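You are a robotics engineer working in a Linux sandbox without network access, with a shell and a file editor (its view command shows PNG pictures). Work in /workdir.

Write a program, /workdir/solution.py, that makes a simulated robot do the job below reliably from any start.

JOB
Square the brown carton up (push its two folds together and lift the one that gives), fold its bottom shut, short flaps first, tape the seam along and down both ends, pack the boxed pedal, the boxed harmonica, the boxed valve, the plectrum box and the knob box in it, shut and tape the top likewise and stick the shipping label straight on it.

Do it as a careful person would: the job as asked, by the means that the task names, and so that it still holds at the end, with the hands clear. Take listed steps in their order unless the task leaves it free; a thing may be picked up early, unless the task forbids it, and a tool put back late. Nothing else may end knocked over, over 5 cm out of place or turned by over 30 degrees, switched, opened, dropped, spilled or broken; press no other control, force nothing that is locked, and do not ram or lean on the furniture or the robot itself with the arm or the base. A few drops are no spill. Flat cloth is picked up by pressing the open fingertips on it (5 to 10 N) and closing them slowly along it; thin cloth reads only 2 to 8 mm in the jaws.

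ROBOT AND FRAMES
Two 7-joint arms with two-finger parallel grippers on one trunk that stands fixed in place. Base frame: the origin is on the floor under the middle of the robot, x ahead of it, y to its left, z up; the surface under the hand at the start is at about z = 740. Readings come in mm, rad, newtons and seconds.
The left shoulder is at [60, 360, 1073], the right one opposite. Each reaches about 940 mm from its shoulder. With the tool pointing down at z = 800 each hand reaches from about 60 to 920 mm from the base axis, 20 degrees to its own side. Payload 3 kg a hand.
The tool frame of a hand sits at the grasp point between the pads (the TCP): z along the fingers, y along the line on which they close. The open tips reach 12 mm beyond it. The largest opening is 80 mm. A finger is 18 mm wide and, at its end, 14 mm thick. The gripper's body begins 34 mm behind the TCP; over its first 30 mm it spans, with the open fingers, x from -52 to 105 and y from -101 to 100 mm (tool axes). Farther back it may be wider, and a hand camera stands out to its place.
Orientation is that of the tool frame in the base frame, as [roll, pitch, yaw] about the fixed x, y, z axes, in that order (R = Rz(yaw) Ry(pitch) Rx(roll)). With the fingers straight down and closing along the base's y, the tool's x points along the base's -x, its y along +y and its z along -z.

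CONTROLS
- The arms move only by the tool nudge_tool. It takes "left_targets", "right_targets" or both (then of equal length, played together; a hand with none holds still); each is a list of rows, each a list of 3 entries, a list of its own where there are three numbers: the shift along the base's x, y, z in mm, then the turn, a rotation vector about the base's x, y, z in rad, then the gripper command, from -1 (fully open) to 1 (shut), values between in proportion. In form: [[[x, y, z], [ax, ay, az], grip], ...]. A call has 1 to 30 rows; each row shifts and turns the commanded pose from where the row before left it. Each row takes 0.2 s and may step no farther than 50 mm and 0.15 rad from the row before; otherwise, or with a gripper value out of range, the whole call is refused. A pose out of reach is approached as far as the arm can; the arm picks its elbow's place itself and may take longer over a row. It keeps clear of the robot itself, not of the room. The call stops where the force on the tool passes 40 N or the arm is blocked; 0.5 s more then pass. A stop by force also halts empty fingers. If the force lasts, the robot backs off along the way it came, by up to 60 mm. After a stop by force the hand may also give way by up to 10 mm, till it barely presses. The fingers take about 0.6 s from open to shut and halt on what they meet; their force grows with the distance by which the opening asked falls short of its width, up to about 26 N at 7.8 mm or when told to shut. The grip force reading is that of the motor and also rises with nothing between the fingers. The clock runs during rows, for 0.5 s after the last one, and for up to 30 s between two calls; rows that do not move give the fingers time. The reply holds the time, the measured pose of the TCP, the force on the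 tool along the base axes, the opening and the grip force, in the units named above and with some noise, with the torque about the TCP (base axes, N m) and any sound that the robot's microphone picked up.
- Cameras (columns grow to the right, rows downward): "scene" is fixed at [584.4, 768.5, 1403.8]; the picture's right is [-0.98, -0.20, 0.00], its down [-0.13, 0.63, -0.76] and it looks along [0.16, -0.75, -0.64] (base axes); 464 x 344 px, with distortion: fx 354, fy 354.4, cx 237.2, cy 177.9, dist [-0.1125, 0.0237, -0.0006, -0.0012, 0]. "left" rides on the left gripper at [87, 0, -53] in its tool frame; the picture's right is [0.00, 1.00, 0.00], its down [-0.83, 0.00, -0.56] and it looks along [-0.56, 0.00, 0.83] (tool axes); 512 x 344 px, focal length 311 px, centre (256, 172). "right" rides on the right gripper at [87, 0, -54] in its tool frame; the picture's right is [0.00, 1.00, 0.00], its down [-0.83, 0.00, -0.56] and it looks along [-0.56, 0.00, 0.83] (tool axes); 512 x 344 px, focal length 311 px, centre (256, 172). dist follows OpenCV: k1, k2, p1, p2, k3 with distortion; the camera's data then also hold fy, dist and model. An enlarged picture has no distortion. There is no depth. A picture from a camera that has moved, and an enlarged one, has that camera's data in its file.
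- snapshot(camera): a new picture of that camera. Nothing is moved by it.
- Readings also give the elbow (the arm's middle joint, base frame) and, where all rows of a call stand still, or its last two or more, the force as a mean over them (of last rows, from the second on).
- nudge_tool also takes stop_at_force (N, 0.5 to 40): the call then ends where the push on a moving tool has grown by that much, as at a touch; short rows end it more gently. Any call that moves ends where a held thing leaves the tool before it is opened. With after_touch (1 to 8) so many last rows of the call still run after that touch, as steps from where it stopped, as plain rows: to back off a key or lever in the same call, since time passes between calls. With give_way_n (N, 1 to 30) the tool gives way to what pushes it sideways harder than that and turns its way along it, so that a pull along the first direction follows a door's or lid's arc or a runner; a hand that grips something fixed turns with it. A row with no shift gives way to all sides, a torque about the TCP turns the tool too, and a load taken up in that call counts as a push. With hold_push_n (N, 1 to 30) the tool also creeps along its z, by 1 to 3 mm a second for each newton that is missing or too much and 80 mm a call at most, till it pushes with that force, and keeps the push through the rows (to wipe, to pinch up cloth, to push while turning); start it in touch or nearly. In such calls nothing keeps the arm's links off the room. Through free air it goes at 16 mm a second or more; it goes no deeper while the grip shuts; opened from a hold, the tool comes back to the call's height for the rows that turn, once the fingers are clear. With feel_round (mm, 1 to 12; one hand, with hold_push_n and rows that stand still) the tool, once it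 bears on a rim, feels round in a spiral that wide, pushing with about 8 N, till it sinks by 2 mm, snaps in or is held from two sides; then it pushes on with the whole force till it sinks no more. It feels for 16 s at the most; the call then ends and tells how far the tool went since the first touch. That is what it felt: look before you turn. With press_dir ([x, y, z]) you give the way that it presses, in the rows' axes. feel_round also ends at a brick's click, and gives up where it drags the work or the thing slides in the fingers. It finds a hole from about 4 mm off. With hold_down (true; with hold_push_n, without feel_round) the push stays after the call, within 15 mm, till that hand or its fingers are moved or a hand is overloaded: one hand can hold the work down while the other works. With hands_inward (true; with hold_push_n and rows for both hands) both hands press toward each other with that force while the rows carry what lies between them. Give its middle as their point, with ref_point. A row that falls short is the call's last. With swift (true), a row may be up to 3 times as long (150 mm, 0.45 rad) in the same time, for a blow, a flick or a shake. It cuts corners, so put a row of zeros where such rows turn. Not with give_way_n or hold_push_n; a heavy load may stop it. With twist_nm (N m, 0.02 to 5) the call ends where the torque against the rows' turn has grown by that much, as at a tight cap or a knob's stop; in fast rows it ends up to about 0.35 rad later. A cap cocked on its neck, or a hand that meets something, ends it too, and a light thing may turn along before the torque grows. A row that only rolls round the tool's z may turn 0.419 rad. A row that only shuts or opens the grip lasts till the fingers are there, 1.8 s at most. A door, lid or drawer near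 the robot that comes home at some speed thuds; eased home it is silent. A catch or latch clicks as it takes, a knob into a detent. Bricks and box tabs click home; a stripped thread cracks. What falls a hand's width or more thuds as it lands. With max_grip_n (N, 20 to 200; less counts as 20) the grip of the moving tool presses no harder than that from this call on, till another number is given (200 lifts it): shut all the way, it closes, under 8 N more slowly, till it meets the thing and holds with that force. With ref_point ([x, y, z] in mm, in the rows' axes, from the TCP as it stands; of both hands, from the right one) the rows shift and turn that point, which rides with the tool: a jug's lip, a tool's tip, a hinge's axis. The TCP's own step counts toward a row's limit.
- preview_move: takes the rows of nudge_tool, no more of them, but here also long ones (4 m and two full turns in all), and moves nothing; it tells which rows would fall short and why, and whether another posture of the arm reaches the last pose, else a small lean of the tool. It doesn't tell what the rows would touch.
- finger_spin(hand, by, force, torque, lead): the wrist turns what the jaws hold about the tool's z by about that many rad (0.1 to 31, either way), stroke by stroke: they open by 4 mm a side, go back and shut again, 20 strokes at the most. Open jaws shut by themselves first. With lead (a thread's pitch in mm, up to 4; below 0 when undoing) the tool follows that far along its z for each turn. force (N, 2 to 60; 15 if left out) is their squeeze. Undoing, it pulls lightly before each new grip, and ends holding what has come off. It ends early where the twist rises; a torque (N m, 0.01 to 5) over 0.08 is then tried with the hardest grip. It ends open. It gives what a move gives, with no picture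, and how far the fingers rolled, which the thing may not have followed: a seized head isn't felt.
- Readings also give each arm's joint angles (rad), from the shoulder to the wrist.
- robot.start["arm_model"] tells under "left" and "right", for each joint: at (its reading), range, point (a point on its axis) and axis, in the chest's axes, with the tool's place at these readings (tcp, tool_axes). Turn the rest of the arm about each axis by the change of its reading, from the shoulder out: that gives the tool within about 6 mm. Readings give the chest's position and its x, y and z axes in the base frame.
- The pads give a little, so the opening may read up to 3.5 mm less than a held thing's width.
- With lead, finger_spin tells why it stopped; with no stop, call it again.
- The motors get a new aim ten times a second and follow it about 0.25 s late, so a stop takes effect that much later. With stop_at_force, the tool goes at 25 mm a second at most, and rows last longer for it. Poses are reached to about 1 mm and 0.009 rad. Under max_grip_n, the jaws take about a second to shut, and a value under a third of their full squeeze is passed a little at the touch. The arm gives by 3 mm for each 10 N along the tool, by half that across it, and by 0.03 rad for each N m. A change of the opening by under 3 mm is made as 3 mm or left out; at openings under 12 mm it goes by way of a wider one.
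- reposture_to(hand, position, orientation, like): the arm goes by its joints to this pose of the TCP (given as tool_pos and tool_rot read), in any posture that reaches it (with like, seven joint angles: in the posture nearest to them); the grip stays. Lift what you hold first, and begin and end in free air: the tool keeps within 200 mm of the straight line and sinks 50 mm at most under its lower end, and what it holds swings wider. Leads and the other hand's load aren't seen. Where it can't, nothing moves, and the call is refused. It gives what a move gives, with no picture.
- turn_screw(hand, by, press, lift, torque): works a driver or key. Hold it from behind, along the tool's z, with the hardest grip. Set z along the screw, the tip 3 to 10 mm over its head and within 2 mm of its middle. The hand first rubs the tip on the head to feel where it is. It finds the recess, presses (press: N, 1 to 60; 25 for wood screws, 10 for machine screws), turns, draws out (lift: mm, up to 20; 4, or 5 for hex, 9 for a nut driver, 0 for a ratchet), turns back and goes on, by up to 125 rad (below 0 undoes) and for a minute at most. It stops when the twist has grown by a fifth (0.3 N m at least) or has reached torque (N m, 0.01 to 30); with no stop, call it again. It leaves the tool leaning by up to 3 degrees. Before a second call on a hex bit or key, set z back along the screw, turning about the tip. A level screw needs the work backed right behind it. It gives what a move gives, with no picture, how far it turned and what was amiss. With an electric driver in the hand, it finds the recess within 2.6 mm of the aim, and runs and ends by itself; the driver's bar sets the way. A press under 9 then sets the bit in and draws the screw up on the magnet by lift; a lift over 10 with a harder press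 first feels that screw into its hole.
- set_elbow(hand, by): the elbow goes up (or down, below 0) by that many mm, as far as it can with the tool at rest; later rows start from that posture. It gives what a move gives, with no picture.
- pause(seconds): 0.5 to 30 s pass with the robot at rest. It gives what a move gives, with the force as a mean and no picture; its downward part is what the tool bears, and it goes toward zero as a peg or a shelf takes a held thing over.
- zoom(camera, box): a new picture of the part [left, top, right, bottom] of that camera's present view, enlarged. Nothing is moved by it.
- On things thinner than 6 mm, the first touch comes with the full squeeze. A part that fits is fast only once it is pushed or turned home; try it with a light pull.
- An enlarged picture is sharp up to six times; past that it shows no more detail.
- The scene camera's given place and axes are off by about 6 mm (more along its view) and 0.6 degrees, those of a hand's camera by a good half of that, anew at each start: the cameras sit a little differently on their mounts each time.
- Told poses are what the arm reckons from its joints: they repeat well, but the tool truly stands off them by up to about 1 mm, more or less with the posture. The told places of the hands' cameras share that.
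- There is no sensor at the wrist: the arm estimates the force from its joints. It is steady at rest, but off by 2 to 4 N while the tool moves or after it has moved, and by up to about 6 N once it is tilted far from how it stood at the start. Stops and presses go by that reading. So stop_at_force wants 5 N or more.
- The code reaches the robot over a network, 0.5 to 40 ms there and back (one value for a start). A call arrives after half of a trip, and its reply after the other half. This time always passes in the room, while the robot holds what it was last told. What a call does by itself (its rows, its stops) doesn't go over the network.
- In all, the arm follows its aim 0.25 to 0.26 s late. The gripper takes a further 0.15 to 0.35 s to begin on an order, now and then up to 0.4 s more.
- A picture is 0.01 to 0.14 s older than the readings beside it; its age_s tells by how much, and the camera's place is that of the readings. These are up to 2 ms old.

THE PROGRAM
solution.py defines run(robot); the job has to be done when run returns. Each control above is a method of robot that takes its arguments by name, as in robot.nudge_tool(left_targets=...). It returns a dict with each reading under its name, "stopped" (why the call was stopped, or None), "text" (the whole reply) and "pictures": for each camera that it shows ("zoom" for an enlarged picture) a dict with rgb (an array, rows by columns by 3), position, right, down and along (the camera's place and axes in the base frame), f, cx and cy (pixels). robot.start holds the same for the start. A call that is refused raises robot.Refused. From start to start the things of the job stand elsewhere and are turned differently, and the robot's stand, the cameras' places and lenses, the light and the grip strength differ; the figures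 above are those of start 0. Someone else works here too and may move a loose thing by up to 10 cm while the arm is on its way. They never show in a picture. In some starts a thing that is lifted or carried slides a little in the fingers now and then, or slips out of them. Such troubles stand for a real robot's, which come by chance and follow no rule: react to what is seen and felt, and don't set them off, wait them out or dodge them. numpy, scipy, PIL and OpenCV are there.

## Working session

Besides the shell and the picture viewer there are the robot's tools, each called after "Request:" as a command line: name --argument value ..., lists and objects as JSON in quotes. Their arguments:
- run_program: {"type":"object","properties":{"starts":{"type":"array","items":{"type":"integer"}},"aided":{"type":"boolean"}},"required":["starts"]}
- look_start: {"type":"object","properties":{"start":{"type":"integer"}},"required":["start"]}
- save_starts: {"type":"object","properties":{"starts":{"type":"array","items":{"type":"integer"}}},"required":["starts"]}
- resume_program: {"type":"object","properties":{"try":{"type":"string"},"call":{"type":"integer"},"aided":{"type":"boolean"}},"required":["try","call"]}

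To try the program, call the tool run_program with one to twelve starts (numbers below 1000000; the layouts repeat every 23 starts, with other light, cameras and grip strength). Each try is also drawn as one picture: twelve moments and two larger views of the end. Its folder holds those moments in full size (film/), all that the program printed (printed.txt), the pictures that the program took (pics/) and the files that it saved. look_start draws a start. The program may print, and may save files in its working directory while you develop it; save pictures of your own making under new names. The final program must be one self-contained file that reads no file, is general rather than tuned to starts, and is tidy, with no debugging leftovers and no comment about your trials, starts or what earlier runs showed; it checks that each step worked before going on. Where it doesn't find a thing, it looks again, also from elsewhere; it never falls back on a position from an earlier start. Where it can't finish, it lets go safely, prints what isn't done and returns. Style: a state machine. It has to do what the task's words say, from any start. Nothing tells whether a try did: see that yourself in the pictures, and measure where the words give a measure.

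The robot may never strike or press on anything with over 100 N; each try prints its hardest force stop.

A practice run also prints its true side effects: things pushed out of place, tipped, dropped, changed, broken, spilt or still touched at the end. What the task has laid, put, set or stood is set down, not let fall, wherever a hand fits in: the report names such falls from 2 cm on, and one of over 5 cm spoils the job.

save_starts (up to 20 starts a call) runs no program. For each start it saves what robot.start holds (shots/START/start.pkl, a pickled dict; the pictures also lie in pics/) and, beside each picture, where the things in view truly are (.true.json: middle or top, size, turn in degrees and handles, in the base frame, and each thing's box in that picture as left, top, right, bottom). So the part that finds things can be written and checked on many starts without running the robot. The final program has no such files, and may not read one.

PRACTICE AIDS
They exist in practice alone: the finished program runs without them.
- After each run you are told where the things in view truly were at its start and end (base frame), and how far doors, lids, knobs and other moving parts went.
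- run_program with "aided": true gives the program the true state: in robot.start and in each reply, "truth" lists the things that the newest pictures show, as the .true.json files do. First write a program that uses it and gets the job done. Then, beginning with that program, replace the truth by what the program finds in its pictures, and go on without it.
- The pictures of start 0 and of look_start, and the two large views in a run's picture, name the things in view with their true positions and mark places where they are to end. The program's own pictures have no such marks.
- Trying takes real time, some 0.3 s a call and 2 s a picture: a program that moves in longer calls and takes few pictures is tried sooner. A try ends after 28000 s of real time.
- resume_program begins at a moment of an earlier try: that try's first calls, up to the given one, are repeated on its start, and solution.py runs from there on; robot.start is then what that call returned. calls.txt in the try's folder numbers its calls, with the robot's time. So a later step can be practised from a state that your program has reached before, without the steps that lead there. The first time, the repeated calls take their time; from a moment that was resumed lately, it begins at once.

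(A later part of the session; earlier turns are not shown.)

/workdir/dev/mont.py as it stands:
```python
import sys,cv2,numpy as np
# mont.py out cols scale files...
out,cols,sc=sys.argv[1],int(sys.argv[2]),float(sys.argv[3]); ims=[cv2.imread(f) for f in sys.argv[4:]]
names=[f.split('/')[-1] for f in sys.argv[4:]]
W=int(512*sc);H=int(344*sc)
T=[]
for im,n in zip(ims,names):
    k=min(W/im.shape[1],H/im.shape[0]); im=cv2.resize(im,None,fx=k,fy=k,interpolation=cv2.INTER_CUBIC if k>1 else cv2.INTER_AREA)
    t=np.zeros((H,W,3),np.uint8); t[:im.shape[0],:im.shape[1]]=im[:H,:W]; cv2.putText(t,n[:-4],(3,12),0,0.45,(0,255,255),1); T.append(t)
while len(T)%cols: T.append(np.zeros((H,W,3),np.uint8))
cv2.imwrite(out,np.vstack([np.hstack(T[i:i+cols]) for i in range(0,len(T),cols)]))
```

```bash
cd /workdir; sed -n 780,967p src/p5_job*; cat src/p3_arms.py
```

```text
    def heights(self, near, left, half_near, half_left):
        """A grid over a rectangle in the carton, and how high the packed goods reach at its points."""
        grid = vec(*itertools.product(np.linspace(-half_near, half_near, 13), np.linspace(-half_left, half_left, 13)))
        spots = self.carton.point(near, left, 0) + grid @ vec(self.carton.near, self.carton.left)
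        levels = [np.where(block.hides(spots * vec(1, 1, 0), spots + 100 * Z), block.top(), 0) for block in self.packed.values()]
        return grid.astype(np.float32), np.max(levels + [np.full(len(grid), FLOOR_LEVEL)], axis=0)

    def pick(self):
        """Find the next item, wherever it may have fallen, and take it."""
        arms = self.arms
        item = next((item for item in GOODS if item not in self.packed), None)
        if not item:
            return self.spread_long
        carton = self.see_carton()
        block = self.eyes.goods(item, self.places + [vec(*self.board[:2], 770), carton.point(0, 0, -50)])
        self.places = [block.centre]
        if self.holds(block):
            return self.stow if self.take_again(item, block) else self.count_in(item, block)
        block = block.resting_on([BOARD_LEVEL if self.off_board(block.centre) < 0 else TABLE])
        grip, width = goods_grip(block, 2 if item is VALVE else -3, vec(self.edge + 222, self.left_end + 10, BENCH_LEVEL),
                                 carton.blocks()[2].corners().max(0))
        arms.move("left", replace(grip, opening=80).backed(120), replace(grip, opening=80).backed(45), step=30)
        if not self.eyes.lies_at(item, block):
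            raise Setback(f"the {item.name} has been moved")
        arms.move("left", grip.backed(32), wait=4)
        unloaded = arms.torque("left")
        arms.move("left", grip, step=5, stop_at_force=8)
        if math.dist(arms.pose("left").at, grip.at) > 5:
            self.make_room(block, grip, arms.torque("left") - unloaded)
            return self.pick
        self.shut_on(item, block, grip, width)
        return self.stow

    def shut_on(self, item, block, grip, width):
        if not -5 < self.arms.grip("left", 0) - width < 10:
            self.arms.grip("left", grip.opening)
            raise Setback(f"the {item.name} is not between the fingers")
        self.held = item, block, grip, width

    def make_room(self, block, grip, torque):
        """Draw a block away from what one finger has come down on; the torque tells which finger."""
        across = unit(grip.axes[:, 1] * vec(1, 1, 0))
        lid = Aim(vec(*block.centre[:2], block.top()) - 12 * grip.axes[:, 2], grip.axes, 0)
        self.arms.move("left", grip.backed(45), replace(lid, opening=grip.opening).moved(35 * Z), lid.moved(25 * Z), step=10, wait=4)
        self.arms.drag("left", lid, lid.moved(-14 * np.sign(torque @ np.cross(across, Z)) * across), 10, 3)

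    def take_again(self, item, block):
        """Take hold of an item that has fallen into the carton, if the hand gets at it, so as to lay it properly."""
        arms, carton = self.arms, self.carton
        block = self.on_stack(block)
        near, left = (block.centre - carton.point(0, 0, 0)) @ vec(carton.near, carton.left).T
        squareness, width = max(zip(np.abs(carton.near @ block.axes), block.size))
        z = max(block.top() - 3, self.heights(near, left, width / 2 + 22, 12)[1].max() + 14, 777)
        if (item in self.taken_again or abs(near) > 24 or not -20 < left < 40 or width > 55 or z > block.top() + 6
                or min(squareness, block.axes[2, 2]) < cosd(20)):
            return False
        self.taken_again.add(item)
        grip = replace(self.inside(near, left, z), opening=width + 16)
        arms.move("left", replace(leaned("left", self.inside(0, left, 955)), opening=grip.opening),
                  self.inside(near, left, max(z + 30, 850)), step=25, wait=2)
        arms.touch_down("left", grip)
        self.shut_on(item, block, arms.aim["left"], width)
        return True

    def on_stack(self, block):
        return block.resting_on([FLOOR_LEVEL, *(under.top() for under in self.packed.values())])

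    def count_in(self, item, block):
        self.packed[item] = self.on_stack(block)
        self.places = []
        self.done(f"pack the {item.name}")
        return self.pick

    def planned_place(self, item):
        """Where (near, left) an item belongs in the stack."""
        middle = (self.packed[PEDAL].centre - self.carton.point(0, 0, 0)) @ self.carton.near if self.packed else -3
        return np.clip(middle, -9, 6) + PACKING[item][0], PACKING[item][1]

    def resting_place(self, item, size):
        """Where (near, left) a block can lie safely on those before it, the height of its bed, and that under the fingers."""
        def cost(place):
            grid, levels = self.heights(*place, size[0] / 2 + 4, size[1] / 2)
            margin = cv2.pointPolygonTest(cv2.convexHull(grid[levels > levels.max() - 6]), (0, 0), True)
            top = levels.max() + size[2]
            swept = abs(place[0]) + size[0] / 2 - np.interp(top, (783, 809, 833), (55, 38, 31))
            return math.dist(place, wanted) + 3 * max(0, 7 - margin) + 4 * max(0, top - PACKING[item][2]) + 5 * max(0, swept)

        wanted = self.planned_place(item)
        place = min(itertools.product(range(-24, 25), range(-17, 39, 5) if size[1] < 50 else (6, 10, 14)), key=cost)
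        return (place, self.heights(*place, size[0] / 2, size[1] / 2)[1].max(),
                self.heights(*place, size[0] / 2 + 20, 12)[1].max())

    def stow(self):
        """Lift the held item straight up, carry it over the carton, and lower it onto its place."""
        arms, carton = self.arms, self.carton
        item, block, grip, width = self.held
        size = width, block.size[0] + block.size[1] - width, block.size[2]
        (near, left), bed, beside = self.resting_place(item, size)
        hang, over = grip.at[2] - block.corners()[:, 2].min(), leaned("left", self.inside(0, left, 955))
        self.places = [carton.point(0, 0, -50), block.centre]
        arms.shift("left", 30 * Z, step=10)
        if not self.holds(block):
            arms.move("left", aloft(grip), over, step=25)
        arms.move("left", self.inside(near, left, 875), step=25)
        arms.move("left", self.inside(near, left, max(bed + hang, beside + 16, 777) + 14), step=10)
        arms.touch_down("left", self.inside(near, left, 775))
        if item is VALVE and beside > bed + 10:     # slide it onto the pedal, with the harmonica before it
            near = np.clip(self.planned_place(item)[0], near - 12, near)
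            arms.move("left", self.inside(near, left, arms.aim["left"].at[2] + 3), step=2)
            arms.touch_down("left", self.inside(near, left, 775))
        if arms.pose("left").opening < 15:
            raise Dropped(f"the {item.name} has left the fingers")
        if arms.pose("left").at[2] - hang < bed - 7:
            bed = FLOOR_LEVEL
        arms.grip("left", arms.pose("left").opening + 10)
        self.held = None
        arms.move("left", self.inside(near, left, 875), step=10)
        arms.move("left", over)
        block = Block(carton.point(near, left, bed + size[2] / 2 - carton.rim), rot(Z, carton.yaw), size)
        with contextlib.suppress(Setback):      # others may hide it
            block = self.eyes.goods(item, [block.centre])
        return self.count_in(item, block) if self.holds(block) else self.pick

    def put_back(self):
        arms, (_, block, grip, _) = self.arms, self.held
        holding = replace(grip, opening=0)
        arms.move("left", Aim(vec(*arms.aim["left"].at[:2], 960)), aloft(grip), holding.moved(25 * Z), step=25)
        arms.move("left", holding.moved(-5 * Z), step=3, stop_at_force=6)
        arms.grip("left", grip.opening)
        self.held, self.places = None, [block.centre]
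        arms.move("left", grip.backed(30), replace(aloft(grip), opening=None), step=25)
        return self.spread_long

    # ------------------------------------------------------------------------ label

    def take_label(self):
        arms = self.arms
        self.see_carton()
        arms.park("left")
        self.label = self.eyes.label(self.label, 300)
        forward = rot(Z, self.label[2]) @ X
        grip = label_grip(vec(*self.label[:2], LABEL_LEVEL + 14) - 33 * forward, forward, 45)
        arms.move("right", replace(grip, opening=66).moved(90 * Z - 50 * forward), grip.moved(-50 * forward))
        arms.move("right", grip, step=10)
        arms.grip("right", 0)
        arms.move("right", grip.moved(20 * Z - 5 * forward), grip.moved(60 * Z - 10 * forward), grip.moved(130 * Z - 20 * forward), step=6)
        if self.eyes.label_lies_at(self.label):
            raise Setback("the label has stayed on its feeder")
        return self.stick_label

    def stick_label(self):
        """Lay the label down from its far end on, press it, and draw the fingers off its near end."""
        arms, carton = self.arms, self.carton

        def laying(near, up, pitch):
            return label_grip(carton.point(near + 4.5, LABEL_ASIDE, up + 1.75), -carton.near, pitch)

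        arms.reposture("right", laying(45, 1010 - carton.rim, 50).moved(-150 * carton.left), vec(0, 0.3, 0.5, 2, -1.4, 0.7, 0.2))
        arms.move("right", laying(45, 135, 45), step=25)
        arms.move("right", laying(5, 92, 35), step=10, wait=3)
        arms.move("right", laying(5, 68, 35), laying(14, 56, 40), laying(24, 38, 47), laying(27, 16, 59), step=4, wait=4)
        arms.move("right", replace(laying(27, 19, 59), opening=14), wait=4)
        arms.move("right", laying(55, 38, 55), step=4)
        arms.move("right", laying(100, 90, 55), step=8)
        arms.park()
        return self.press_label

    def press_label(self):
        arms, carton = self.arms, self.carton
        self.label = self.eyes.stuck_label(carton)
        turn = rot(Z, self.label[2])
        spots = [Aim(placed(vec(along, across, carton.rim + 14), self.label), turn @ pointing(-Y, 8, Y), 0)
                 for along in (44, 0, -44) for across in (20, -20)]
        arms.move("left", spots[0].moved(80 * Z))
        for spot in spots:
            arms.move("left", spot.moved(10 * Z), step=15)
            arms.move("left", spot.moved(-3 * Z), step=3, wait=1, stop_at_force=15)
            arms.move("left", spot.moved(10 * Z), step=7)
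        self.label = self.eyes.stuck_label(carton)
        if abs(wrapped(self.label[2] - carton.yaw, 180)) < 6:
            self.done("stick the label on")
            return self.next_step()
        return None


def run(robot):
    Job(robot).run()
# ---------------------------------------------------------------------------- arms

# Points on the outside of a gripper's body, its camera and its wrist, in the tool's frame.
HAND = vec(*itertools.product((-20, 20), np.linspace(-101, 101, 17), (-34, -56, -78, -100)),
           *itertools.product((45, 72, 105), (-20, 20), (-52, -86)),
           *itertools.product((-52,), (-17, 17), (-48, -86, -110, -135, -160)))
WRIST = vec(*((45 * cosd(angle), 45 * sind(angle), z) for angle in range(0, 360, 45) for z in range(-290, -120, 40)))


@dataclass(frozen=True)
class Aim:
    """A place, an orientation and an opening for a hand; None leaves it as it is."""
    at: np.ndarray = None
    axes: np.ndarray = None
    opening: float = None

    def moved(self, shift):
        return replace(self, at=self.at + shift)

    def backed(self, distance):
        return self.moved(-distance * self.axes[:, 2])

    def outside(self):
        """Points on the outside of the hand, with its fingers and its wrist."""
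        half = self.opening / 2
        fingers = vec(*itertools.product((-9, 9), (-half - 14, -half, half, half + 14), (12, -11)))
        return self.at + np.vstack([HAND, WRIST, fingers]) @ self.axes.T


def shoulder(hand):
    return vec(60, 360 * SIDE[hand], 1073)


def in_reach(hand, aim, limit=692):
    flange = shoulder(hand) - aim.backed(207).at
    along = flange @ aim.axes[:, 2]
    return math.hypot(along, math.sqrt(flange @ flange - along ** 2) - 88) < limit


def leaned(hand, aim):
    """The aim, with the wrist leaned toward the shoulder as far as is needed to reach it."""
    axis = np.cross(aim.at - shoulder(hand), Z)
    for angle in range(40):
        trial = replace(aim, axes=rot(axis, angle) @ aim.axes)
        if in_reach(hand, trial):
            break
    return trial


def swing_and_twist(hand, axes):
    """How an orientation is swung away from pointing down (a rotation vector) and twisted, in rad."""
    axis = np.cross(-Z, axes[:, 2])
    swing = unit(axis + 1e-12) * math.atan2(np.linalg.norm(axis), -axes[2, 2])
    rest = Rotation.from_rotvec(-swing).as_matrix() @ axes @ DOWN
    middle = -1.45 * SIDE[hand]
    return np.r_[swing, middle + wrapped(math.atan2(rest[1, 0], rest[0, 0]) - middle, 2 * math.pi)]


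def turning(hand, start, end, count):
    """The turns that lead from one orientation to another in count steps, round the way that the wrist can go."""
    direct = Rotation.from_matrix(end @ start.T)
    if direct.magnitude() < (0.5 if max(start[2, 2], end[2, 2]) < -0.4 else 2.3):
        return Rotation.from_rotvec(np.outer(np.linspace(0, 1, count + 1), direct.as_rotvec()))
    path = np.linspace(swing_and_twist(hand, start), swing_and_twist(hand, end), count + 1)
    turns = Rotation.from_rotvec(path[:, :3]) * Rotation.from_rotvec(np.outer(path[:, 3], Z))
    return turns * turns[0].inv()


def both(aim_for):
    """A stage for both hands from a function of the hand and its side."""
    return {hand: aim_for(hand, side) for hand, side in SIDE.items()}


class Arms:
    """Moves the hands through aims and keeps track of what they were last told."""

    def __init__(self, robot):
        self.robot = robot
        self.reply = robot.start
        self.aim = {hand: self.pose(hand) for hand in SIDE}
        self.heard = ""

    def pose(self, hand):
        axes = Rotation.from_euler("xyz", self.reply[hand + "_tool_rot"]).as_matrix()
        return Aim(vec(*self.reply[hand + "_tool_pos"]), axes, self.reply[hand + "_opening"])

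    def force(self, hand):
        return vec(*self.reply[hand + "_force"])

    def torque(self, hand):
        return vec(*self.reply[hand + "_wrist_torque"])

    def resync(self, hand):
        self.aim[hand] = replace(self.pose(hand), opening=self.aim[hand].opening)

    def settle(self, hand):
        """Let a hand come to rest in free air, and take out what its aim has drifted from where it is."""
        self.move(hand, Aim(), wait=2)
        if math.dist(self.pose(hand).at, self.aim[hand].at) > 1.5:
            self.resync(hand)

    def rows(self, stages, step, turn):
        """The rows of nudge_tool that lead through the stages, by hand."""
        rows = {hand: [] for stage in stages for hand in stage}
        for stage in stages:
            legs, count = {}, 1
            for hand in rows:
                start = self.aim[hand]
                asked = {name: value for name, value in vars(stage.get(hand, start)).items() if value is not None}
                self.aim[hand] = end = replace(start, **asked)
                legs[hand] = start, end
                path = turning(hand, start.axes, end.axes, 12)
                swing = 12.2 * math.degrees((path[1:] * path[:-1].inv()).magnitude().max())
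                count = max(count, math.ceil(math.dist(start.at, end.at) / step), math.ceil(swing / turn))
            for hand, (start, end) in legs.items():
                path = turning(hand, start.axes, end.axes, count)
                grip = float(np.clip(1 - end.opening / 40, -1, 1))
                rows[hand] += [[((end.at - start.at) / count).tolist(), spin.tolist(), grip]
                               for spin in (path[1:] * path[:-1].inv()).as_rotvec()]
        return rows

    def go(self, *stages, step=45, turn=8, wait=0, strict=True, **options):
        """Go through the stages ({hand: Aim}), step mm and turn degrees a row, then stand for wait rows.

        Returns whether a touch that was asked for ended the move.
        """
        due = {hand: aim.at for hand, aim in self.aim.items()}
        rows = self.rows(list(stages) + [{}] * wait, step, turn)
        for first in range(0, max(map(len, rows.values())), 30):
            batch = {hand: own[first:first + 30] for hand, own in rows.items()}
            self.reply = self.robot.nudge_tool(**{hand + "_targets": batch[hand] for hand in rows}, **options)
            self.heard += "".join(line for line in self.reply["text"].splitlines() if "heard" in line)
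            stopped = self.reply["stopped"] or ""
            due = {hand: due[hand] + np.sum([row[0] for row in batch[hand]], axis=0) for hand in rows}
            short = [] if stopped or "hold_push_n" in options else self.short_of(due)
            if stopped or short:
                break
        touched = "as was asked" in stopped
        for hand in rows:
            if stopped or short or "hold_push_n" in options:
                self.resync(hand)
        if strict and "left the tool" in stopped:
            raise Dropped(stopped)
        if strict and not touched and (stopped or short):
            raise Setback(stopped or f"the {short[0]} hand did not get to its aim")
        return touched

    def short_of(self, due):
        """The hands that are not at these places, even when given time to get there."""
        def short():
            return [hand for hand, at in due.items()
                    if math.dist(self.pose(hand).at, at) > 8 + 0.8 * np.linalg.norm(self.force(hand))]

        if short():
            self.pause(1)
        return short()

    def move(self, hand, *aims, **options):
        return self.go(*({hand: aim} for aim in aims), **options)

    def shift(self, hand, by, **options):
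        return self.move(hand, self.aim[hand].moved(by), **options)

    def touch_down(self, hand, aim, force=6):
        """Go slowly toward an aim, and ease off if something is met on the way; returns whether it was."""
        touched = self.move(hand, aim, step=3, stop_at_force=force)
        if touched:
            self.shift(hand, 1.5 * Z)
        return touched

    def grip(self, hand, opening):
        """Open or shut the fingers; returns the opening that they came to."""
        self.move(hand, Aim(opening=opening), wait=5)
        return self.pose(hand).opening

    def pause(self, seconds):
        self.reply = self.robot.pause(seconds=seconds)

    def raise_elbow(self, hand, height):
        self.reply = self.robot.set_elbow(hand=hand, by=float(height))

    def hold_down(self, hand, force, **options):
        self.move(hand, Aim(), wait=5, hold_push_n=force, hold_down=True, **options)

    def lift_off(self, hand, height=45):
        self.shift(hand, height * Z, step=10, strict=False)
        self.resync(hand)

    def drag(self, hand, start, end, force, step):
        """Press the fingertips on the thing under start, and take it along by friction as far as to end."""
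        if not self.move(hand, start.moved(-15 * Z), step=3, stop_at_force=6):
            raise Setback(f"nothing is under the {hand} fingers")
        self.hold_down(hand, force, press_dir=[0, 0, -1])
        self.move(hand, replace(end, at=self.aim[hand].at + end.at - start.at), step=step, turn=2, strict=False,
                  hold_push_n=force, press_dir=[0, 0, -1])
        self.lift_off(hand, 25)
        self.move(hand, self.aim[hand].backed(100))

    def park(self, *hands):
        """Raise the hands, bring them to their own sides, and give the arms their usual posture."""
        def raised(hand, aim):
            return leaned(hand, aim.moved(max(0, 1000 - aim.at[2]) * Z))

        rest = both(lambda hand, side: Aim(vec(500, 420 * side, 1080), DOWN, 80))
        away = [hand for hand in hands or SIDE if math.dist(self.aim[hand].at, rest[hand].at) > 10]
        if away:
            self.go({hand: raised(hand, self.aim[hand]) for hand in away}, {hand: rest[hand] for hand in away},
                    strict=False)
        usual = vec(0, -0.33, 0, 2.4, 0, 1.07, 0)
        for hand in away:
            if np.abs(self.reply[hand + "_joint angles"] - usual).max() > 0.45:
                self.reposture(hand, rest[hand], usual)
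            elif math.dist(self.pose(hand).at, rest[hand].at) > 2:
                self.settle(hand)

    def reposture(self, hand, aim, joints):
        """Go to an aim through free air, in the posture nearest to these joint angles."""
        self.reply = self.robot.reposture_to(hand=hand, position=aim.at.tolist(), like=joints.tolist(),
                                             orientation=Rotation.from_matrix(aim.axes).as_euler("xyz").tolist())
        self.resync(hand)
```

```bash
cd /workdir; ls runs | tail -30; cat dev/tail2.py; cat dev/b.py; cat dev/pics.py
```

```text
071_start36
071_start37
071_start38
071_start40
072_start46
072_start47
072_start48
072_start50
072_start53
072_start55
072_start56
072_start58
072_start59
072_start62
072_start65
072_start67
073_start50
074_start50
075_start41
075_start43
075_start45
075_start49
075_start51
075_start52
075_start54
075_start57
075_start60
075_start61
075_start63
075_start69


# ---- development only
import sys, time
np.set_printoptions(precision=4, suppress=True, linewidth=100000)
array = np.array
class Spy:
    def __init__(s, robot):
        s.r = robot; s.start = robot.start; s.Refused = robot.Refused; s.n = 0; s.truth = {}; s.known = {}; s.pics = []; s.t = 0; s.trace = open('trace.txt', 'w')
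    def __getattr__(s, name):
        def call(**kw):
            rep = getattr(s.r, name)(**kw); s.n += 1; s.t = rep.get('time_s', s.t)
            if name == 'snapshot':
                s.pics.append((s.n, kw['camera']))
                for t in rep.get('truth') or []: s.truth[t['name']] = s.known[t['name']] = t
            fr = sys._getframe(1)
            while fr and not isinstance(fr.f_locals.get('self'), Job): fr = fr.f_back
            hands = [h for h in SIDE if h + '_targets' in kw] or list(SIDE)
            extra = [l for l in rep['text'].split('\n') if l.split(':')[0] not in rep and l.strip()]
            if 'left_tool_pos' in rep and name != 'snapshot':
                print(s.n + BASE, '%.0fs' % s.t, fr and '%s:%d' % (fr.f_code.co_name, fr.f_lineno - OFFSET), name[:3], *['%s%s F%s o%.1f g%.0f q%s' % (h[0], np.round(rep[h + '_tool_pos']).astype(int), np.round(rep[h + '_force']).astype(int), rep[h + '_opening'], rep[h + '_finger_force'], np.round(rep[h + '_joint angles'], 2)) for h in hands], (rep['stopped'] or '')[:100], *[l[:200] for l in extra], file=s.trace, flush=True)
            return rep
        return call
def fmt(v): return ','.join('%.0f' % x if abs(x) >= 10 else '%.1f' % x for x in np.ravel(v))
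def true_of(spy, name, args, got):
    T = spy.truth; c = T.get('brown carton')
    if name in ('flat', 'calibrate') and c: return vec(*placed(vec(0, -75, 0), (*c['centre'][:2], c['yaw'] + 90))[:2], c['yaw'] + 90)
    if name == 'gun' and 'red tape gun' in T: g = T['red tape gun']; return vec(*placed(vec(35, 11, 0), (*g['centre'][:2], g['yaw']))[:2], g['yaw'])
    if name in ('label', 'stuck_label') and 'shipping label' in T: g = T['shipping label']; return vec(*g['centre'][:2], wrapped(g['yaw'] + 90, 180))
    if name == 'board' and 'goods board' in T: g = T['goods board']; return vec(*g['centre'][:2], wrapped(g['yaw'] + 90, 180))
    if name == 'goods' and args[0].name in T: g = T[args[0].name]; return Block(vec(*g['centre']), rot(Z, g['yaw']) @ rot(X, g['tilt'] if g['tilt'] < 30 else 0), args[0].size)
    if name == 'carton' and c:
        k = args[0]; p = vec(*c['centre'])
        if k.stance == 'lying':
            w = [T[n]['now'] for n in ('brown carton left wall',) if n in T] + [180 - T[n]['now'] for n in ('brown carton back wall',) if n in T]
            k = replace(k, yaw=wrapped(c['yaw'] + 90, 180), skew=90 - w[0] if w else k.skew); p = p - 76.75 * sind(k.skew) * k.left
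            return replace(k, x=p[0], y=p[1])
        k = replace(k, yaw=k.yaw + wrapped(c['yaw'] - k.yaw, 180)); p = p + k.left * 76.7 * np.sign((k.point(0, 0, 0) - p) @ k.left); k = replace(k, x=p[0], y=p[1]); fl = list(k.flaps)
        for n, t in T.items():
            if 'flap' in n and abs(t['pivot'][2] - k.rim) < 20:
                d = vec(*t['pivot']) - k.point(0, 0, 0); a = vec(*t['axis'])
                fl[(0 if d @ k.near > 0 else 1) if abs(a @ k.left) > .7 else (2 if d @ k.left > 0 else 3)] = t['now']
        return replace(k, flaps=tuple(fl))
def numbers(v):
    if isinstance(v, tuple) and len(v) == 2: v = v[0]
    if isinstance(v, Carton): return vec(v.x, v.y, v.yaw, *(v.flaps if v.stance != 'lying' else ()), v.skew)
    if isinstance(v, Block): return vec(*v.centre, wrapped(math.degrees(math.atan2(v.axes[1, 0], v.axes[0, 0])), 180), math.degrees(math.acos(min(1, v.axes[2, 2]))))
    return np.ravel(np.array(v, float))
def watch(name):
    inner = getattr(Eyes, name)
    def outer(self, *args):
        spy = self.arms.robot; spy.truth = {}; spy.pics = []; t0 = time.process_time(); before = {k: v.copy() for k, v in self.mount.items()}; got = trouble = None
        try: got = inner(self, *args)
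        except Setback as e: trouble = e
        truth = true_of(spy, name, args, got); bad = got is None; text = 'FAIL' if bad else fmt(numbers(got))
        if truth is not None:
            if got is not None:
                err = numbers(got) - numbers(truth)
                if name == 'goods': err[3] = wrapped(err[3], 180)
                bad = np.abs(err).max() > 6; text += ' err ' + fmt(err) if np.abs(err).max() > 2.5 else ''
            else: text += ' true ' + fmt(numbers(truth))
        if name == 'fallen_gun':
            if got: text = fmt(got.centre) + ' x ' + fmt(got.axes[:, 0] * 10) + ' z ' + fmt(got.axes[:, 2] * 10) + ' bbox ' + fmt(got.placed(vec(-35, -11, 2)))
            g = spy.truth.get('red tape gun'); text += ' true %s yaw %.0f tilt %.0f' % (fmt(g['centre']), g['yaw'], g['tilt']) if g else ''
        if name == 'board' and got: text += ' corner ' + fmt(got[1])
        if name not in ('lies_at', 'gun_lies_at') or not got: print('     see', name, args[0].name if 'goods' in name else '', text, 'BAD' * int(bad), '#%d' % (spy.pics[0][0] + BASE) if spy.pics else '', 'x%d' % len(spy.pics), file=LOG, flush=True)
        if name != 'table_edge': print(repr(dict(name=name, args=args, pics=spy.pics, mount=before, brown=self.brown, truth=truth, cpu=time.process_time() - t0)).replace('\n', ''), file=VLOG, flush=True)
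        if CHEAT and truth is not None and name in ('carton', 'goods', 'stuck_label') and bad: return truth
        if CHEAT and name == 'tape_cover': return 1, 1, 1
        if CHEAT and name.endswith('lies_at'): return True
        if trouble: raise trouble
        return got
    setattr(Eyes, name, outer)
for _n in ('flat', 'calibrate', 'board', 'gun', 'label', 'carton', 'goods', 'tape_cover', 'stuck_label', 'lies_at', 'gun_lies_at', 'fallen_gun', 'label_lies_at'): watch(_n)
STATES = 'survey align square overbend stand turn turn_upright spread_long spread_short fold_short fold_long tidy_gun rescue_gun topple_gun drag_gun lay_gun take_gun tape return_gun check_tape pick stow put_back take_label stick_label press_label'.split()
class Stop(Exception): pass
def log_state(name):
    inner = getattr(Job, name)
    @functools.wraps(inner)
    def outer(self):
        spy = self.arms.robot
        if name in STOP or spy.n > LIMIT: raise Stop
        print('[%d] %.0fs %s' % (spy.n + BASE, spy.t, name), file=LOG, flush=True)
        d = {k: v for k, v in vars(self).items() if k not in ('arms', 'eyes', 'recover', 'survey')}
        print(repr((spy.n + BASE, name, d, self.eyes.mount, self.eyes.brown, self.arms.aim)).replace('\n', ''), file=SLOG, flush=True)
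        return inner(self)
    setattr(Job, name, outer)
for _n in STATES:
    if hasattr(Job, _n): log_state(_n)
def run(robot):
    global VLOG, SLOG, LOG
    LOG = open('log.txt', 'w')
    VLOG, SLOG = open('vision.txt', 'w'), open('states.txt', 'w')
    job = Job(Spy(robot))
    if RESUME:
        _, name, d, job.eyes.mount, job.eyes.brown, job.arms.aim = eval(RESUME); vars(job).update(d); first = [getattr(job, GOTO or name)]; survey = job.survey
        job.survey = lambda: first.pop() if first else survey(); job.survey.__name__ = 'survey'
    inner = job.recover
    def recover(state):
        print('SETBACK [%d] %s: %s' % (job.arms.robot.n + BASE, state.__name__, sys.exc_info()[1]), file=LOG, flush=True)
        if ONCE: raise Stop
        return inner(state)
    job.recover = recover
    try: job.run()
    except Stop: print('stopped for development')
"""b.py final | [cheat] [stop=a,b] [resume=runs/x:call] [goto=state] [limit=n]"""
import sys, glob, py_compile
A=dict((a.split('=')+[1])[:2] for a in sys.argv[1:]); parts=[open(f).read().rstrip('\n')+'\n' for f in sorted(glob.glob('/workdir/src/p*.py'))]
s='\n\n'.join(parts); off=s[:s.index(parts[-1])].count('\n')
if 'final' not in A:
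    res,base=None,0
    if 'resume' in A:
        r,base=A['resume'].split(':'); base=int(base); res=[l for l in open(f'/workdir/{r}/states.txt') if l.startswith('(%d,'%base)][-1].strip(); import re; res=re.sub(r", 'recover': <[^}]*>",'',res).replace('float32','np.float32').replace('np.np.','np.')
    s+='\nONCE=%r'%('once' in A)
    s+='\nCHEAT=%r; STOP=%r; RESUME=%r; BASE=%d; GOTO=%r; LIMIT=%d; OFFSET=%d\n'%('cheat' in A,A.get('stop','').split(','),res,base,A.get('goto'),int(A.get('limit',1200)),off)+open('/workdir/dev/tail2.py').read()
if 'exp' in A: s+=open(A['exp']).read()
open('/workdir/solution.py','w').write(s); py_compile.compile('/workdir/solution.py',doraise=True)
"""pictures of a run by call number: pics(run) -> {call: path}; CLI: pics.py run cols scale call call ... -> tmp/m.png"""
import glob, sys, os, json, numpy as np
from PIL import Image
def pics(run):
    run=run if os.path.isdir(run) else '/workdir/runs/'+run
    F=sorted((f for f in glob.glob(run+'/pics/*.png') if not os.path.basename(f).startswith('000')),key=lambda f:int(os.path.basename(f).split('_')[0]))
    C=[int(l.split()[0]) for l in open(run+'/calls.txt') if l.split()[-1] in('snapshot','zoom')]
    return dict(zip(C[len(C)-len(F):],F))
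def load(path):
    d={k:np.array(v) if isinstance(v,list) else v for k,v in json.load(open(path[:-3]+'json')).items()}; d['rgb']=np.array(Image.open(path).convert('RGB')); return d
if __name__=='__main__':
    P=pics(sys.argv[1]); os.system('rm -f /workdir/tmp/m.png; python3 /workdir/dev/mont.py /workdir/tmp/m.png %s %s '%tuple(sys.argv[2:4])+' '.join(P[int(c)] for c in sys.argv[4:]))
```

```bash
cd /workdir; grep -n "take_label\|stick_label\|press_label" -A1 runs/075_start51/log.txt | head -60; grep "stick_label\|take_label" runs/075_start51/trace.txt | cut -c1-230 | head -40; echo; grep "stick_label\|take_label" runs/075_start52/trace.txt | cut -c1-230 | head -30
```

```text
123:[788] 1678s take_label
124-     see carton  662,-17,-6.8,90,90,90,90,0.5  #793 x2
--
127:[806] 1714s stick_label
128:[814] 1736s press_label
129-     see stuck_label  FAIL true 511,-379,-90 BAD #817 x2
130:SETBACK [820] press_label: the label is not to be seen on the carton
131:[821] 1747s take_label
132-     see carton  661,-18,-7.0,90,90,90,90,0.4  #824 x2
--
135:[837] 1780s stick_label
136:[846] 1804s press_label
137-     see stuck_label  FAIL true 490,-379,89 BAD #849 x2
138:SETBACK [852] press_label: the label is not to be seen on the carton
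139:[853] 1816s take_label
140-     see carton  661,-18,-7.1,90,90,90,90,0.0  #856 x2
--
143:[869] 1848s stick_label
144:[877] 1870s press_label
145-     see stuck_label  FAIL true 503,-381,-90 BAD #880 x2
146:SETBACK [883] press_label: the label is not to be seen on the carton
147:[885] 1883s take_label
148-     see carton  662,-17,-7.0,90,90,90,90,0.3  #888 x2
--
150:SETBACK [898] take_label: stopped in row 1 (right hand): the force on the tool passed its limit at 40 N (the readings are from after the stop); the commanded pose is now the measured one
151:[900] 1911s press_label
152-     see stuck_label  FAIL true 513,-381,-90 BAD #903 x2
153:SETBACK [906] press_label: the label is not to be seen on the carton
797 1696s take_label:919 nud l[ 500  419 1080] F[ 0 -2  1] o80.0 g0 q[-0.1  -0.32 -0.03  2.39 -0.    1.07 -0.13] 
798 1700s take_label:920 nud r[ 697 -361 1004] F[0 1 1] o80.0 g0 q[ 0.11  0.36  0.09  1.86 -0.98  1.14 -0.74] 
799 1701s take_label:920 nud r[ 697 -362 1004] F[1 1 0] o80.0 g0 q[ 0.11  0.36  0.09  1.86 -0.98  1.14 -0.74] 
801 1704s take_label:923 nud r[ 659 -410  838] F[0 2 1] o65.9 g0 q[ 0.05  0.48 -0.07  2.14 -1.77  0.56  0.53] 
802 1706s take_label:924 nud r[ 707 -427  837] F[-2  2  1] o65.9 g0 q[ 0.02  0.57 -0.08  1.98 -1.7   0.52  0.42] 
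803 1708s take_label:925 nud r[ 707 -426  838] F[ 0  2 -1] o0.3 g20 q[ 0.02  0.57 -0.08  1.98 -1.7   0.52  0.42] 
804 1713s take_label:926 nud r[ 687 -420  967] F[-1  2  0] o0.3 g20 q[ 0.01  0.25 -0.05  2.14 -1.44  0.54  0.11] 
805 1714s take_label:927 nud r[ 687 -420  967] F[0 2 0] o0.3 g20 q[ 0.01  0.25 -0.05  2.14 -1.44  0.54  0.11] 
807 1716s stick_label:938 rep l[ 500  419 1080] F[-1  0  1] o80.0 g0 q[-0.1  -0.32 -0.03  2.39 -0.01  1.07 -0.13] r[ 592 -120 1020] F[1 2 0] o0.3 g20 q[ 0.05  0.11  0.53  2.18 -1.09  0.89 -0.01] 
808 1718s stick_label:939 nud r[610  29 987] F[0 1 0] o0.3 g20 q[ 0.3   0.51  0.58  1.78 -1.26  1.21  0.18] 
809 1720s stick_label:940 nud r[648  24 943] F[0 2 0] o0.3 g20 q[ 0.37  0.63  0.48  1.73 -1.49  1.2   0.37] 
810 1726s stick_label:941 nud r[630  27 871] F[0 1 1] o0.3 g20 q[ 0.27  0.76  0.56  1.64 -1.19  1.13  0.06] 
811 1728s stick_label:942 nud r[630  27 874] F[0 2 0] o14.4 g0 q[ 0.27  0.76  0.56  1.64 -1.19  1.13  0.06] 
812 1730s stick_label:943 nud r[601  31 893] F[0 2 0] o14.4 g0 q[ 0.27  0.67  0.59  1.75 -1.23  1.15  0.16] 
813 1732s stick_label:944 nud r[556  36 945] F[0 3 0] o14.4 g0 q[ 0.25  0.51  0.66  1.87 -1.13  1.18  0.15] 
814 1736s stick_label:945 nud r[ 501 -419 1081] F[0 1 2] o80.0 g0 q[-0.3  -0.32  0.16  2.39  0.06  1.07 -0.18] 
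828 1761s take_label:919 nud l[ 500  418 1080] F[-1  0  1] o80.0 g0 q[ 0.02 -0.32 -0.14  2.4  -0.05  1.06 -0.09] 
829 1765s take_label:920 nud r[ 696 -363 1004] F[1 3 0] o80.0 g0 q[-0.1   0.37  0.32  1.86 -1.05  1.19 -0.71] 
830 1766s take_label:920 nud r[ 696 -363 1004] F[0 3 0] o80.0 g0 q[-0.1   0.37  0.32  1.86 -1.05  1.19 -0.71] 
832 1770s take_label:923 nud r[ 674 -438  838] F[0 3 1] o65.9 g0 q[-0.24  0.51  0.17  2.1  -1.86  0.62  0.48] 
833 1772s take_label:924 nud r[ 721 -454  838] F[-1  2  1] o65.9 g0 q[-0.25  0.61  0.16  1.93 -1.79  0.59  0.36] 
834 1774s take_label:925 nud r[ 718 -452  836] F[-8  4  0] o11.5 g20 q[-0.25  0.61  0.16  1.94 -1.8   0.59  0.38] 
835 1779s take_label:926 nud r[ 702 -448  967] F[ 1  2 -1] o0.6 g20 q[-0.28  0.3   0.19  2.09 -1.51  0.56  0.08] 
836 1780s take_label:927 nud r[ 702 -448  967] F[ 1  2 -1] o0.6 g20 q[-0.28  0.3   0.19  2.09 -1.51  0.56  0.08] 
838 1782s stick_label:938 rep l[ 500  419 1080] F[ 0 -1  1] o80.0 g0 q[ 0.02 -0.32 -0.14  2.4  -0.05  1.06 -0.09] r[ 591 -121 1021] F[0 2 0] o0.6 g20 q[ 0.08  0.11  0.5   2.18 -1.08  0.89 -0.01] 
839 1784s stick_label:939 nud r[609  29 988] F[0 2 1] o0.6 g20 q[ 0.29  0.51  0.59  1.78 -1.26  1.21  0.18] 
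840 1788s stick_label:940 nud r[648  25 943] F[-1  2  0] o0.6 g20 q[ 0.34  0.64  0.52  1.72 -1.51  1.22  0.36] 
841 1793s stick_label:941 nud r[629  28 872] F[0 3 4] o0.6 g20 q[ 0.25  0.77  0.6   1.64 -1.22  1.15  0.06] 
842 1794s stick_label:942 nud r[629  28 873] F[0 3 0] o14.4 g0 q[ 0.25  0.77  0.6   1.64 -1.21  1.15  0.06] 
843 1797s stick_label:943 nud r[600  31 892] F[0 3 0] o14.4 g0 q[ 0.27  0.68  0.6   1.75 -1.24  1.16  0.16] 
844 1799s stick_label:944 nud r[555  36 944] F[1 1 0] o14.4 g0 q[ 0.23  0.52  0.7   1.86 -1.15  1.2   0.16] 
845 1802s stick_label:945 nud r[ 499 -419 1081] F[1 2 1] o80.0 g0 q[-0.34 -0.33  0.19  2.39  0.07  1.08 -0.19] 
846 1804s stick_label:945 nud r[ 499 -419 1081] F[0 1 1] o80.0 g0 q[-0.34 -0.33  0.19  2.39  0.06  1.08 -0.19] 
860 1830s take_label:919 nud l[ 501  419 1081] F[-1  0  2] o80.0 g0 q[ 0.19 -0.33 -0.3   2.38 -0.11  1.08 -0.05] 
861 1833s take_label:920 nud r[ 713 -388 1004] F[0 2 1] o80.0 g0 q[-0.13  0.4   0.31  1.82 -1.07  1.18 -0.74] 
862 1835s take_label:920 nud r[ 712 -388 1004] F[0 2 1] o80.0 g0 q[-0.13  0.4   0.31  1.82 -1.07  1.17 -0.74] 
864 1838s take_label:923 nud r[ 595 -436  838] F[-1  3  2] o65.9 g0 q[-0.4   0.36  0.26  2.34 -2.4   0.49  0.74] 
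865 1840s take_label:924 nud r[ 645 -438  837] F[0 4 0] o65.9 g0 q[-0.37  0.46  0.24  2.18 -2.31  0.45  0.62] 
866 1842s take_label:925 nud r[ 645 -438  837] F[0 3 0] o0.6 g19 q[-0.37  0.46  0.24  2.18 -2.31  0.45  0.62] 
867 1847s take_label:926 nud r[ 626 -437  967] F[ 0  3 -1] o0.6 g19 q[-0.37  0.12  0.18  2.31 -1.94  0.27  0.26] 

744 1652s take_label:919 nud l[ 500  421 1079] F[-2 -1  2] o80.0 g0 q[-0.11 -0.31 -0.03  2.38 -0.01  1.08 -0.13] 
745 1656s take_label:920 nud r[ 731 -418 1004] F[ 1 -1  2] o80.0 g0 q[-0.27  0.46  0.42  1.76 -1.14  1.18 -0.76] 
746 1657s take_label:920 nud r[ 731 -418 1004] F[ 1 -1  2] o80.0 g0 q[-0.27  0.46  0.42  1.76 -1.14  1.18 -0.76] 
748 1660s take_label:923 nud r[ 693 -470  837] F[ 1 -2  3] o65.9 g0 q[-0.4   0.57  0.28  2.02 -1.93  0.6   0.42] 
749 1662s take_label:924 nud r[ 741 -484  837] F[ 0 -1  2] o65.9 g0 q[-0.39  0.67  0.27  1.85 -1.85  0.58  0.29] 
750 1664s take_label:925 nud r[ 741 -485  840] F[ 0 -3  8] o0.8 g38 q[-0.39  0.67  0.26  1.85 -1.87  0.58  0.31] 
751 1670s take_label:926 nud r[ 721 -479  966] F[ 2 -2  1] o0.0 g34 q[-0.43  0.36  0.3   2.01 -1.57  0.53  0.03] 
752 1671s take_label:927 nud r[ 721 -479  966] F[ 2 -2  2] o0.0 g34 q[-0.43  0.36  0.3   2.01 -1.57  0.53  0.03] 
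754 1673s stick_label:938 rep l[ 501  420 1079] F[-2  3  2] o80.0 g0 q[-0.11 -0.31 -0.03  2.38 -0.01  1.08 -0.13] r[ 594 -132 1020] F[ 1 -1  2] o0.0 g35 q[-0.12  0.1   0.68  2.21 -1.12  0.86 -0.02] 
755 1676s stick_label:939 nud r[607  21 988] F[ 1 -1  2] o0.0 g34 q[ 0.18  0.51  0.7   1.82 -1.31  1.22  0.18] 
756 1678s stick_label:940 nud r[646  17 944] F[ 1 -2  2] o0.0 g34 q[ 0.26  0.63  0.59  1.77 -1.55  1.22  0.37] 
757 1684s stick_label:941 nud r[625  20 876] F[-5 -3 11] o1.2 g38 q[ 0.16  0.77  0.68  1.69 -1.27  1.16  0.08] 
758 1685s stick_label:942 nud r[627  19 875] F[-1  0  1] o14.0 g0 q[ 0.16  0.78  0.68  1.68 -1.27  1.17  0.07] 
759 1688s stick_label:943 nud r[598  22 893] F[ 2 -2  1] o14.0 g0 q[ 0.18  0.68  0.69  1.79 -1.29  1.17  0.17] 
760 1690s stick_label:944 nud r[554  26 945] F[ 2 -3  2] o14.0 g0 q[ 0.12  0.53  0.79  1.9  -1.19  1.21  0.16] 
761 1694s stick_label:945 nud r[ 500 -417 1082] F[-1  0  2] o80.0 g0 q[-0.43 -0.34  0.28  2.39  0.1   1.08 -0.21] 
762 1696s stick_label:945 nud r[ 500 -417 1082] F[-1  0  2] o80.0 g0 q[-0.43 -0.34  0.28  2.39  0.1   1.08 -0.21] 
```

```bash
cd /workdir; grep -n "def label" -A32 src/p4_things.py | head -130; grep -n "def stuck_label" -A22 src/p4_things.py
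```

```text
364:    def label(self, guess, distance):
365-        """Pose of the label on its feeder; its free end points back along its x."""
366-        for further, bearing in ((0, 40), (100, 0), (200, 80)):
367-            view = self.look("right", vec(*guess[:2], LABEL_LEVEL), distance + further, 18, bearing, 90)
368-            pose, support = fit_label(view, LABEL_LEVEL, vec(guess[0], guess[1], 0), 140, 50)
369-            if support > 0.55:
370-                return pose
371-        raise Setback("the label is not to be seen on its feeder")
372-
373:    def label_lies_at(self, pose):
374-        """Whether the right camera, from where it is, shows the white label on its dark feeder."""
375-        view = self.snap("right")
376-        spots = view.project(placed(rectangle(30, 20, LABEL_LEVEL, 5)[:, 0], pose))
377-        return np.median(view.sample(view.channels[..., 0], spots)) > np.median(view.channels[..., 0]) + 0.45
378-
379-    def stuck_label(self, carton):
380-        """Pose of the label on the shut carton."""
381-        guess = vec(*carton.point(0, LABEL_ASIDE, 0)[:2], carton.yaw)
382-        for tilt, bearing in ((10, 90), (30, 0)):
383-            view = self.look("left", vec(*guess[:2], carton.rim), 280, tilt, bearing, -90)
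384-            pose, support = fit_label(view, carton.rim + 2, guess, 48, 25)
385-            if support > 0.55:
386-                return pose
387-        raise Setback("the label is not to be seen on the carton")
388-
389-    def carton(self, guess):
390-        """The opened carton, with the angles of its flaps and corners."""
391-        def seen_before(carton):
392-            return any(math.dist((carton.x, carton.y), (other.x, other.y)) < 7 and abs(carton.yaw - other.yaw) < 2.5
393-                       for other in found)
394-
395-        middle = vec(guess.x, guess.y, 830 if guess.stance == "lying" else guess.rim - 20)
396-        found, guesses = [], [guess]
397-        if min(guess.flaps[2:]) > 30:       # the long flaps are folded, and the tape may or may not hold them
398-            guesses.append(replace(guess, flaps=AJAR if guess.shut else SHUT))
399-        for distance, bearing, reach, turn in ((380, 40, 21, 6), (450, 10, 120, 30), (420, 70, 120, 90)):
400-            views = [self.look("left", middle, distance, 10, 90, -90),
401-                     self.look("left", middle, distance, 45, bearing, -bearing)]
402-            fits = [fit_carton(views, trial, reach, turn) for trial in guesses]
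403-            fits += [fit_carton(views, other, 6, 2) for other in found]
404-            carton, support = max(fits, key=lambda fit: fit[1] + 0.05 * seen_before(fit[0]))
405-            if support > (0.4 if seen_before(carton) else 0.55):
379:    def stuck_label(self, carton):
380-        """Pose of the label on the shut carton."""
381-        guess = vec(*carton.point(0, LABEL_ASIDE, 0)[:2], carton.yaw)
382-        for tilt, bearing in ((10, 90), (30, 0)):
383-            view = self.look("left", vec(*guess[:2], carton.rim), 280, tilt, bearing, -90)
384-            pose, support = fit_label(view, carton.rim + 2, guess, 48, 25)
385-            if support > 0.55:
386-                return pose
387-        raise Setback("the label is not to be seen on the carton")
388-
389-    def carton(self, guess):
390-        """The opened carton, with the angles of its flaps and corners."""
391-        def seen_before(carton):
392-            return any(math.dist((carton.x, carton.y), (other.x, other.y)) < 7 and abs(carton.yaw - other.yaw) < 2.5
393-                       for other in found)
394-
395-        middle = vec(guess.x, guess.y, 830 if guess.stance == "lying" else guess.rim - 20)
396-        found, guesses = [], [guess]
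397-        if min(guess.flaps[2:]) > 30:       # the long flaps are folded, and the tape may or may not hold them
398-            guesses.append(replace(guess, flaps=AJAR if guess.shut else SHUT))
399-        for distance, bearing, reach, turn in ((380, 40, 21, 6), (450, 10, 120, 30), (420, 70, 120, 90)):
400-            views = [self.look("left", middle, distance, 10, 90, -90),
401-                     self.look("left", middle, distance, 45, bearing, -bearing)]
```

```bash
cd /workdir; sed -n 123,128p runs/075_start51/log.txt; for r in runs/069_* runs/071_* runs/072_* runs/075_*; do echo -n "$(basename $r) "; grep -h "take_label:925\|take_label:8[0-9][0-9] nud r.* o[01]\.\|stick_label" $r/trace.txt | grep -v "rep" | awk '{print}' | sed 's/ q\[.*//' | grep -v "o80\|o14\|o13" | sed 's/.*nud r//' | awk '{printf "%s | ", $0}' | cut -c1-330; echo; done 2>/dev/null | cut -c1-340 | head -50; python3 dev/pics.py runs/075_start51 3 1 800 806 831 837
```

```text
[788] 1678s take_label
     see carton  662,-17,-6.8,90,90,90,90,0.5  #793 x2
     see label  743,-443,-20  #800 x1
     see label_lies_at  0.0  #806 x1
[806] 1714s stick_label
[814] 1736s press_label
069_start23 [613  31 987] F[-1  3  3] o0.3 g37 | [651  27 943] F[-1  4  0] o0.3 g37 | [634  29 876] F[1 0 9] o0.3 g37 | [ 499 -418 1082] F[1 5 2] o79.8 g0 | [ 499 -417 1081] F[2 4 2] o79.8 g0 | 

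069_start24 [608  20 987] F[-1  1  1] o0.5 g30 | [647  16 943] F[-2  1  1] o0.5 g30 | [628  19 871] F[-2  1  1] o0.5 g30 | [ 499 -421 1081] F[0 1 0] o79.8 g0 | 

069_start27 [610  86 988] F[ 1 -2 -3] o0.4 g31 | [649  83 945] F[ 0  0 -2] o0.4 g31 | [630  84 872] F[ 2  0 -2] o0.4 g31 | 

069_start29 [609  16 988] F[1 3 1] o0.4 g33 | [648  12 943] F[1 2 2] o0.4 g32 | [629  14 871] F[1 3 0] o0.4 g33 | [ 498 -420 1081] F[-2  2  0] o79.6 g0 | 

069_start30 
069_start33 [605  30 988] F[ 0  1 -3] o0.3 g25 | [643  28 944] F[ 0 -1 -3] o0.3 g25 | [625  30 871] F[ 0  1 -1] o0.3 g25 | [ 499 -420 1082] F[-1  0 -1] o79.9 g0 | [ 499 -420 1082] F[-1  1 -1] o79.9 g0 | 

069_start35 [600 -69 988] F[-2  4 -1] o0.4 g35 | [638 -66 943] F[-2  4 -1] o0.4 g35 | [620 -67 871] F[-2  5  0] o0.4 g35 | 

069_start36 [609  13 988] F[-1  2  0] o0.3 g38 | [647  10 943] F[-1  3  1] o0.3 g38 | [630  12 877] F[-1  0 13] o0.3 g38 | 

069_start37 
069_start39 [610 -25 988] F[ 1 -4 -2] o0.2 g32 | [649 -29 944] F[ 0 -3 -1] o0.2 g32 | [630 -27 880] F[-2 -5 16] o0.6 g33 | 

069_start42 [613  25 989] F[ 2 -1 -2] o0.5 g35 | [651  21 944] F[ 2 -2  0] o0.5 g35 | [632  23 871] F[ 1 -2  0] o0.5 g35 | [ 500 -420 1082] F[ 2  0 -1] o79.9 g0 | 

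069_start44 [605 -35 987] F[ 0  0 -3] o0.3 g30 | [644 -38 943] F[-1  1 -2] o0.3 g30 | [625 -37 871] F[0 0 1] o0.3 g30 | 

071_start25 [ 671 -480  841] F[ 4 -1 11] o0.4 g30 | [ 650 -475  967] F[ 0 -1  4] o0.4 g30 | [ 650 -475  967] F[ 0 -1  4] o0.4 g31 | [611  18 988] F[-1 -2  4] o0.4 g30 | [649  15 943] F[0 0 4] o0.4 g30 | [632  16 877] F[ 0 -4 15] o0.4 g30 | [ 500 -420 1081] F[ 0 -1  2] o79.8 g0 | 

071_start26 
071_start27 [ 631 -332  842] F[ 4 -3  7] o1.0 g31 | [ 609 -327  966] F[ 1 -1 -3] o0.2 g31 | [ 609 -327  966] F[ 1 -1 -3] o0.2 g31 | [594 102 987] F[ 1  0 -2] o0.2 g31 | [633 103 943] F[ 0  0 -3] o0.2 g32 | [615 103 880] F[-1 -5 15] o0.6 g31 | [ 500 -418 1081] F[ 0  0 -2] o79.4 g0 | [ 500 -419 1081] F[-1  0 -2] o79.4 g0 | 

071_start28 [ 708 -423  839] F[-2  0  6] o1.5 g21 | [ 688 -417  966] F[ 1 -2 -1] o0.0 g21 | [ 688 -417  966] F[ 1 -2 -1] o0.0 g21 | [605  21 988] F[ 0 -2  0] o0.0 g21 | [643  18 944] F[ 0 -1  0] o0.0 g21 | [624  21 874] F[-4 -1  9] o2.3 g21 | [ 499 -420 1081] F[-1  0  0] o79.4 g0 | 

071_start30 
071_start31 
071_start32 [ 720 -339  837] F[1 1 1] o0.4 g32 | [ 701 -339  966] F[ 1  2 -3] o0.4 g32 | [ 701 -339  967] F[ 1  2 -3] o0.4 g32 | [598  82 987] F[1 1 0] o0.4 g32 | [637  82 942] F[-1  3 -1] o0.4 g33 | [618  82 870] F[-1  2  1] o0.4 g32 | [ 500 -418 1081] F[0 1 1] o79.4 g0 | [ 500 -420 1081] F[0 2 0] o79.4 g0 | 

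071_start34 [ 701 -418  840] F[-6  0  6] o0.4 g44 | [ 684 -419  966] F[-1  0 -1] o0.4 g44 | [ 684 -419  966] F[-1  0  0] o0.4 g44 | [614  27 988] F[-2 -2  0] o0.4 g44 | [652  23 943] F[-3  1  0] o0.4 g44 | [635  26 875] F[ 0 -1  8] o0.4 g43 | 

071_start36 [ 672 -466  841] F[2 0 7] o0.3 g36 | [ 652 -456  967] F[0 4 0] o0.3 g36 | [ 652 -456  966] F[ 0  4 -1] o0.3 g36 | [611  16 988] F[-1  1  0] o0.3 g36 | [649  12 944] F[-2  1  2] o0.3 g36 | [632  14 878] F[ 0 -3 14] o0.3 g36 | 

071_start37 [ 682 -445  837] F[ 0  0 -2] o0.4 g43 | [ 663 -444  966] F[ 1  1 -3] o0.4 g42 | [ 663 -444  966] F[ 1  1 -3] o0.4 g42 | [612  26 988] F[ 1  1 -2] o0.4 g42 | [651  23 944] F[ 1  1 -1] o0.4 g42 | [632  25 871] F[1 2 0] o0.4 g42 | [ 499 -420 1081] F[1 0 0] o79.4 g0 | 

071_start38 [ 723 -430  836] F[-1  3 -1] o0.4 g30 | [ 704 -428  966] F[ 1  2 -3] o0.4 g29 | [ 704 -428  966] F[ 1  2 -3] o0.4 g30 | [604  25 987] F[-1  2  0] o0.4 g30 | [642  23 943] F[ 2  1 -1] o0.4 g30 | [623  24 871] F[1 1 2] o0.4 g30 | [ 499 -418 1080] F[0 0 1] o79.6 g0 | [ 498 -420 1081] F[1 0 1] o79.6 g0 | 

071_start40 [ 685 -496  842] F[ 2 -2  8] o0.4 g40 | [ 663 -496  967] F[ 1 -2 -2] o0.2 g41 | [ 663 -497  966] F[ 1 -2 -2] o0.2 g40 | [616  29 988] F[ 0 -2 -1] o0.2 g40 | [654  24 943] F[ 0 -1 -4] o0.2 g40 | [636  26 879] F[ 0 -6 16] o0.2 g40 | [ 500 -420 1082] F[ 0  0 -1] o79.4 g0 | 

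072_start46 
072_start47 
072_start48 
072_start50 
072_start53 
072_start55 
072_start56 
```

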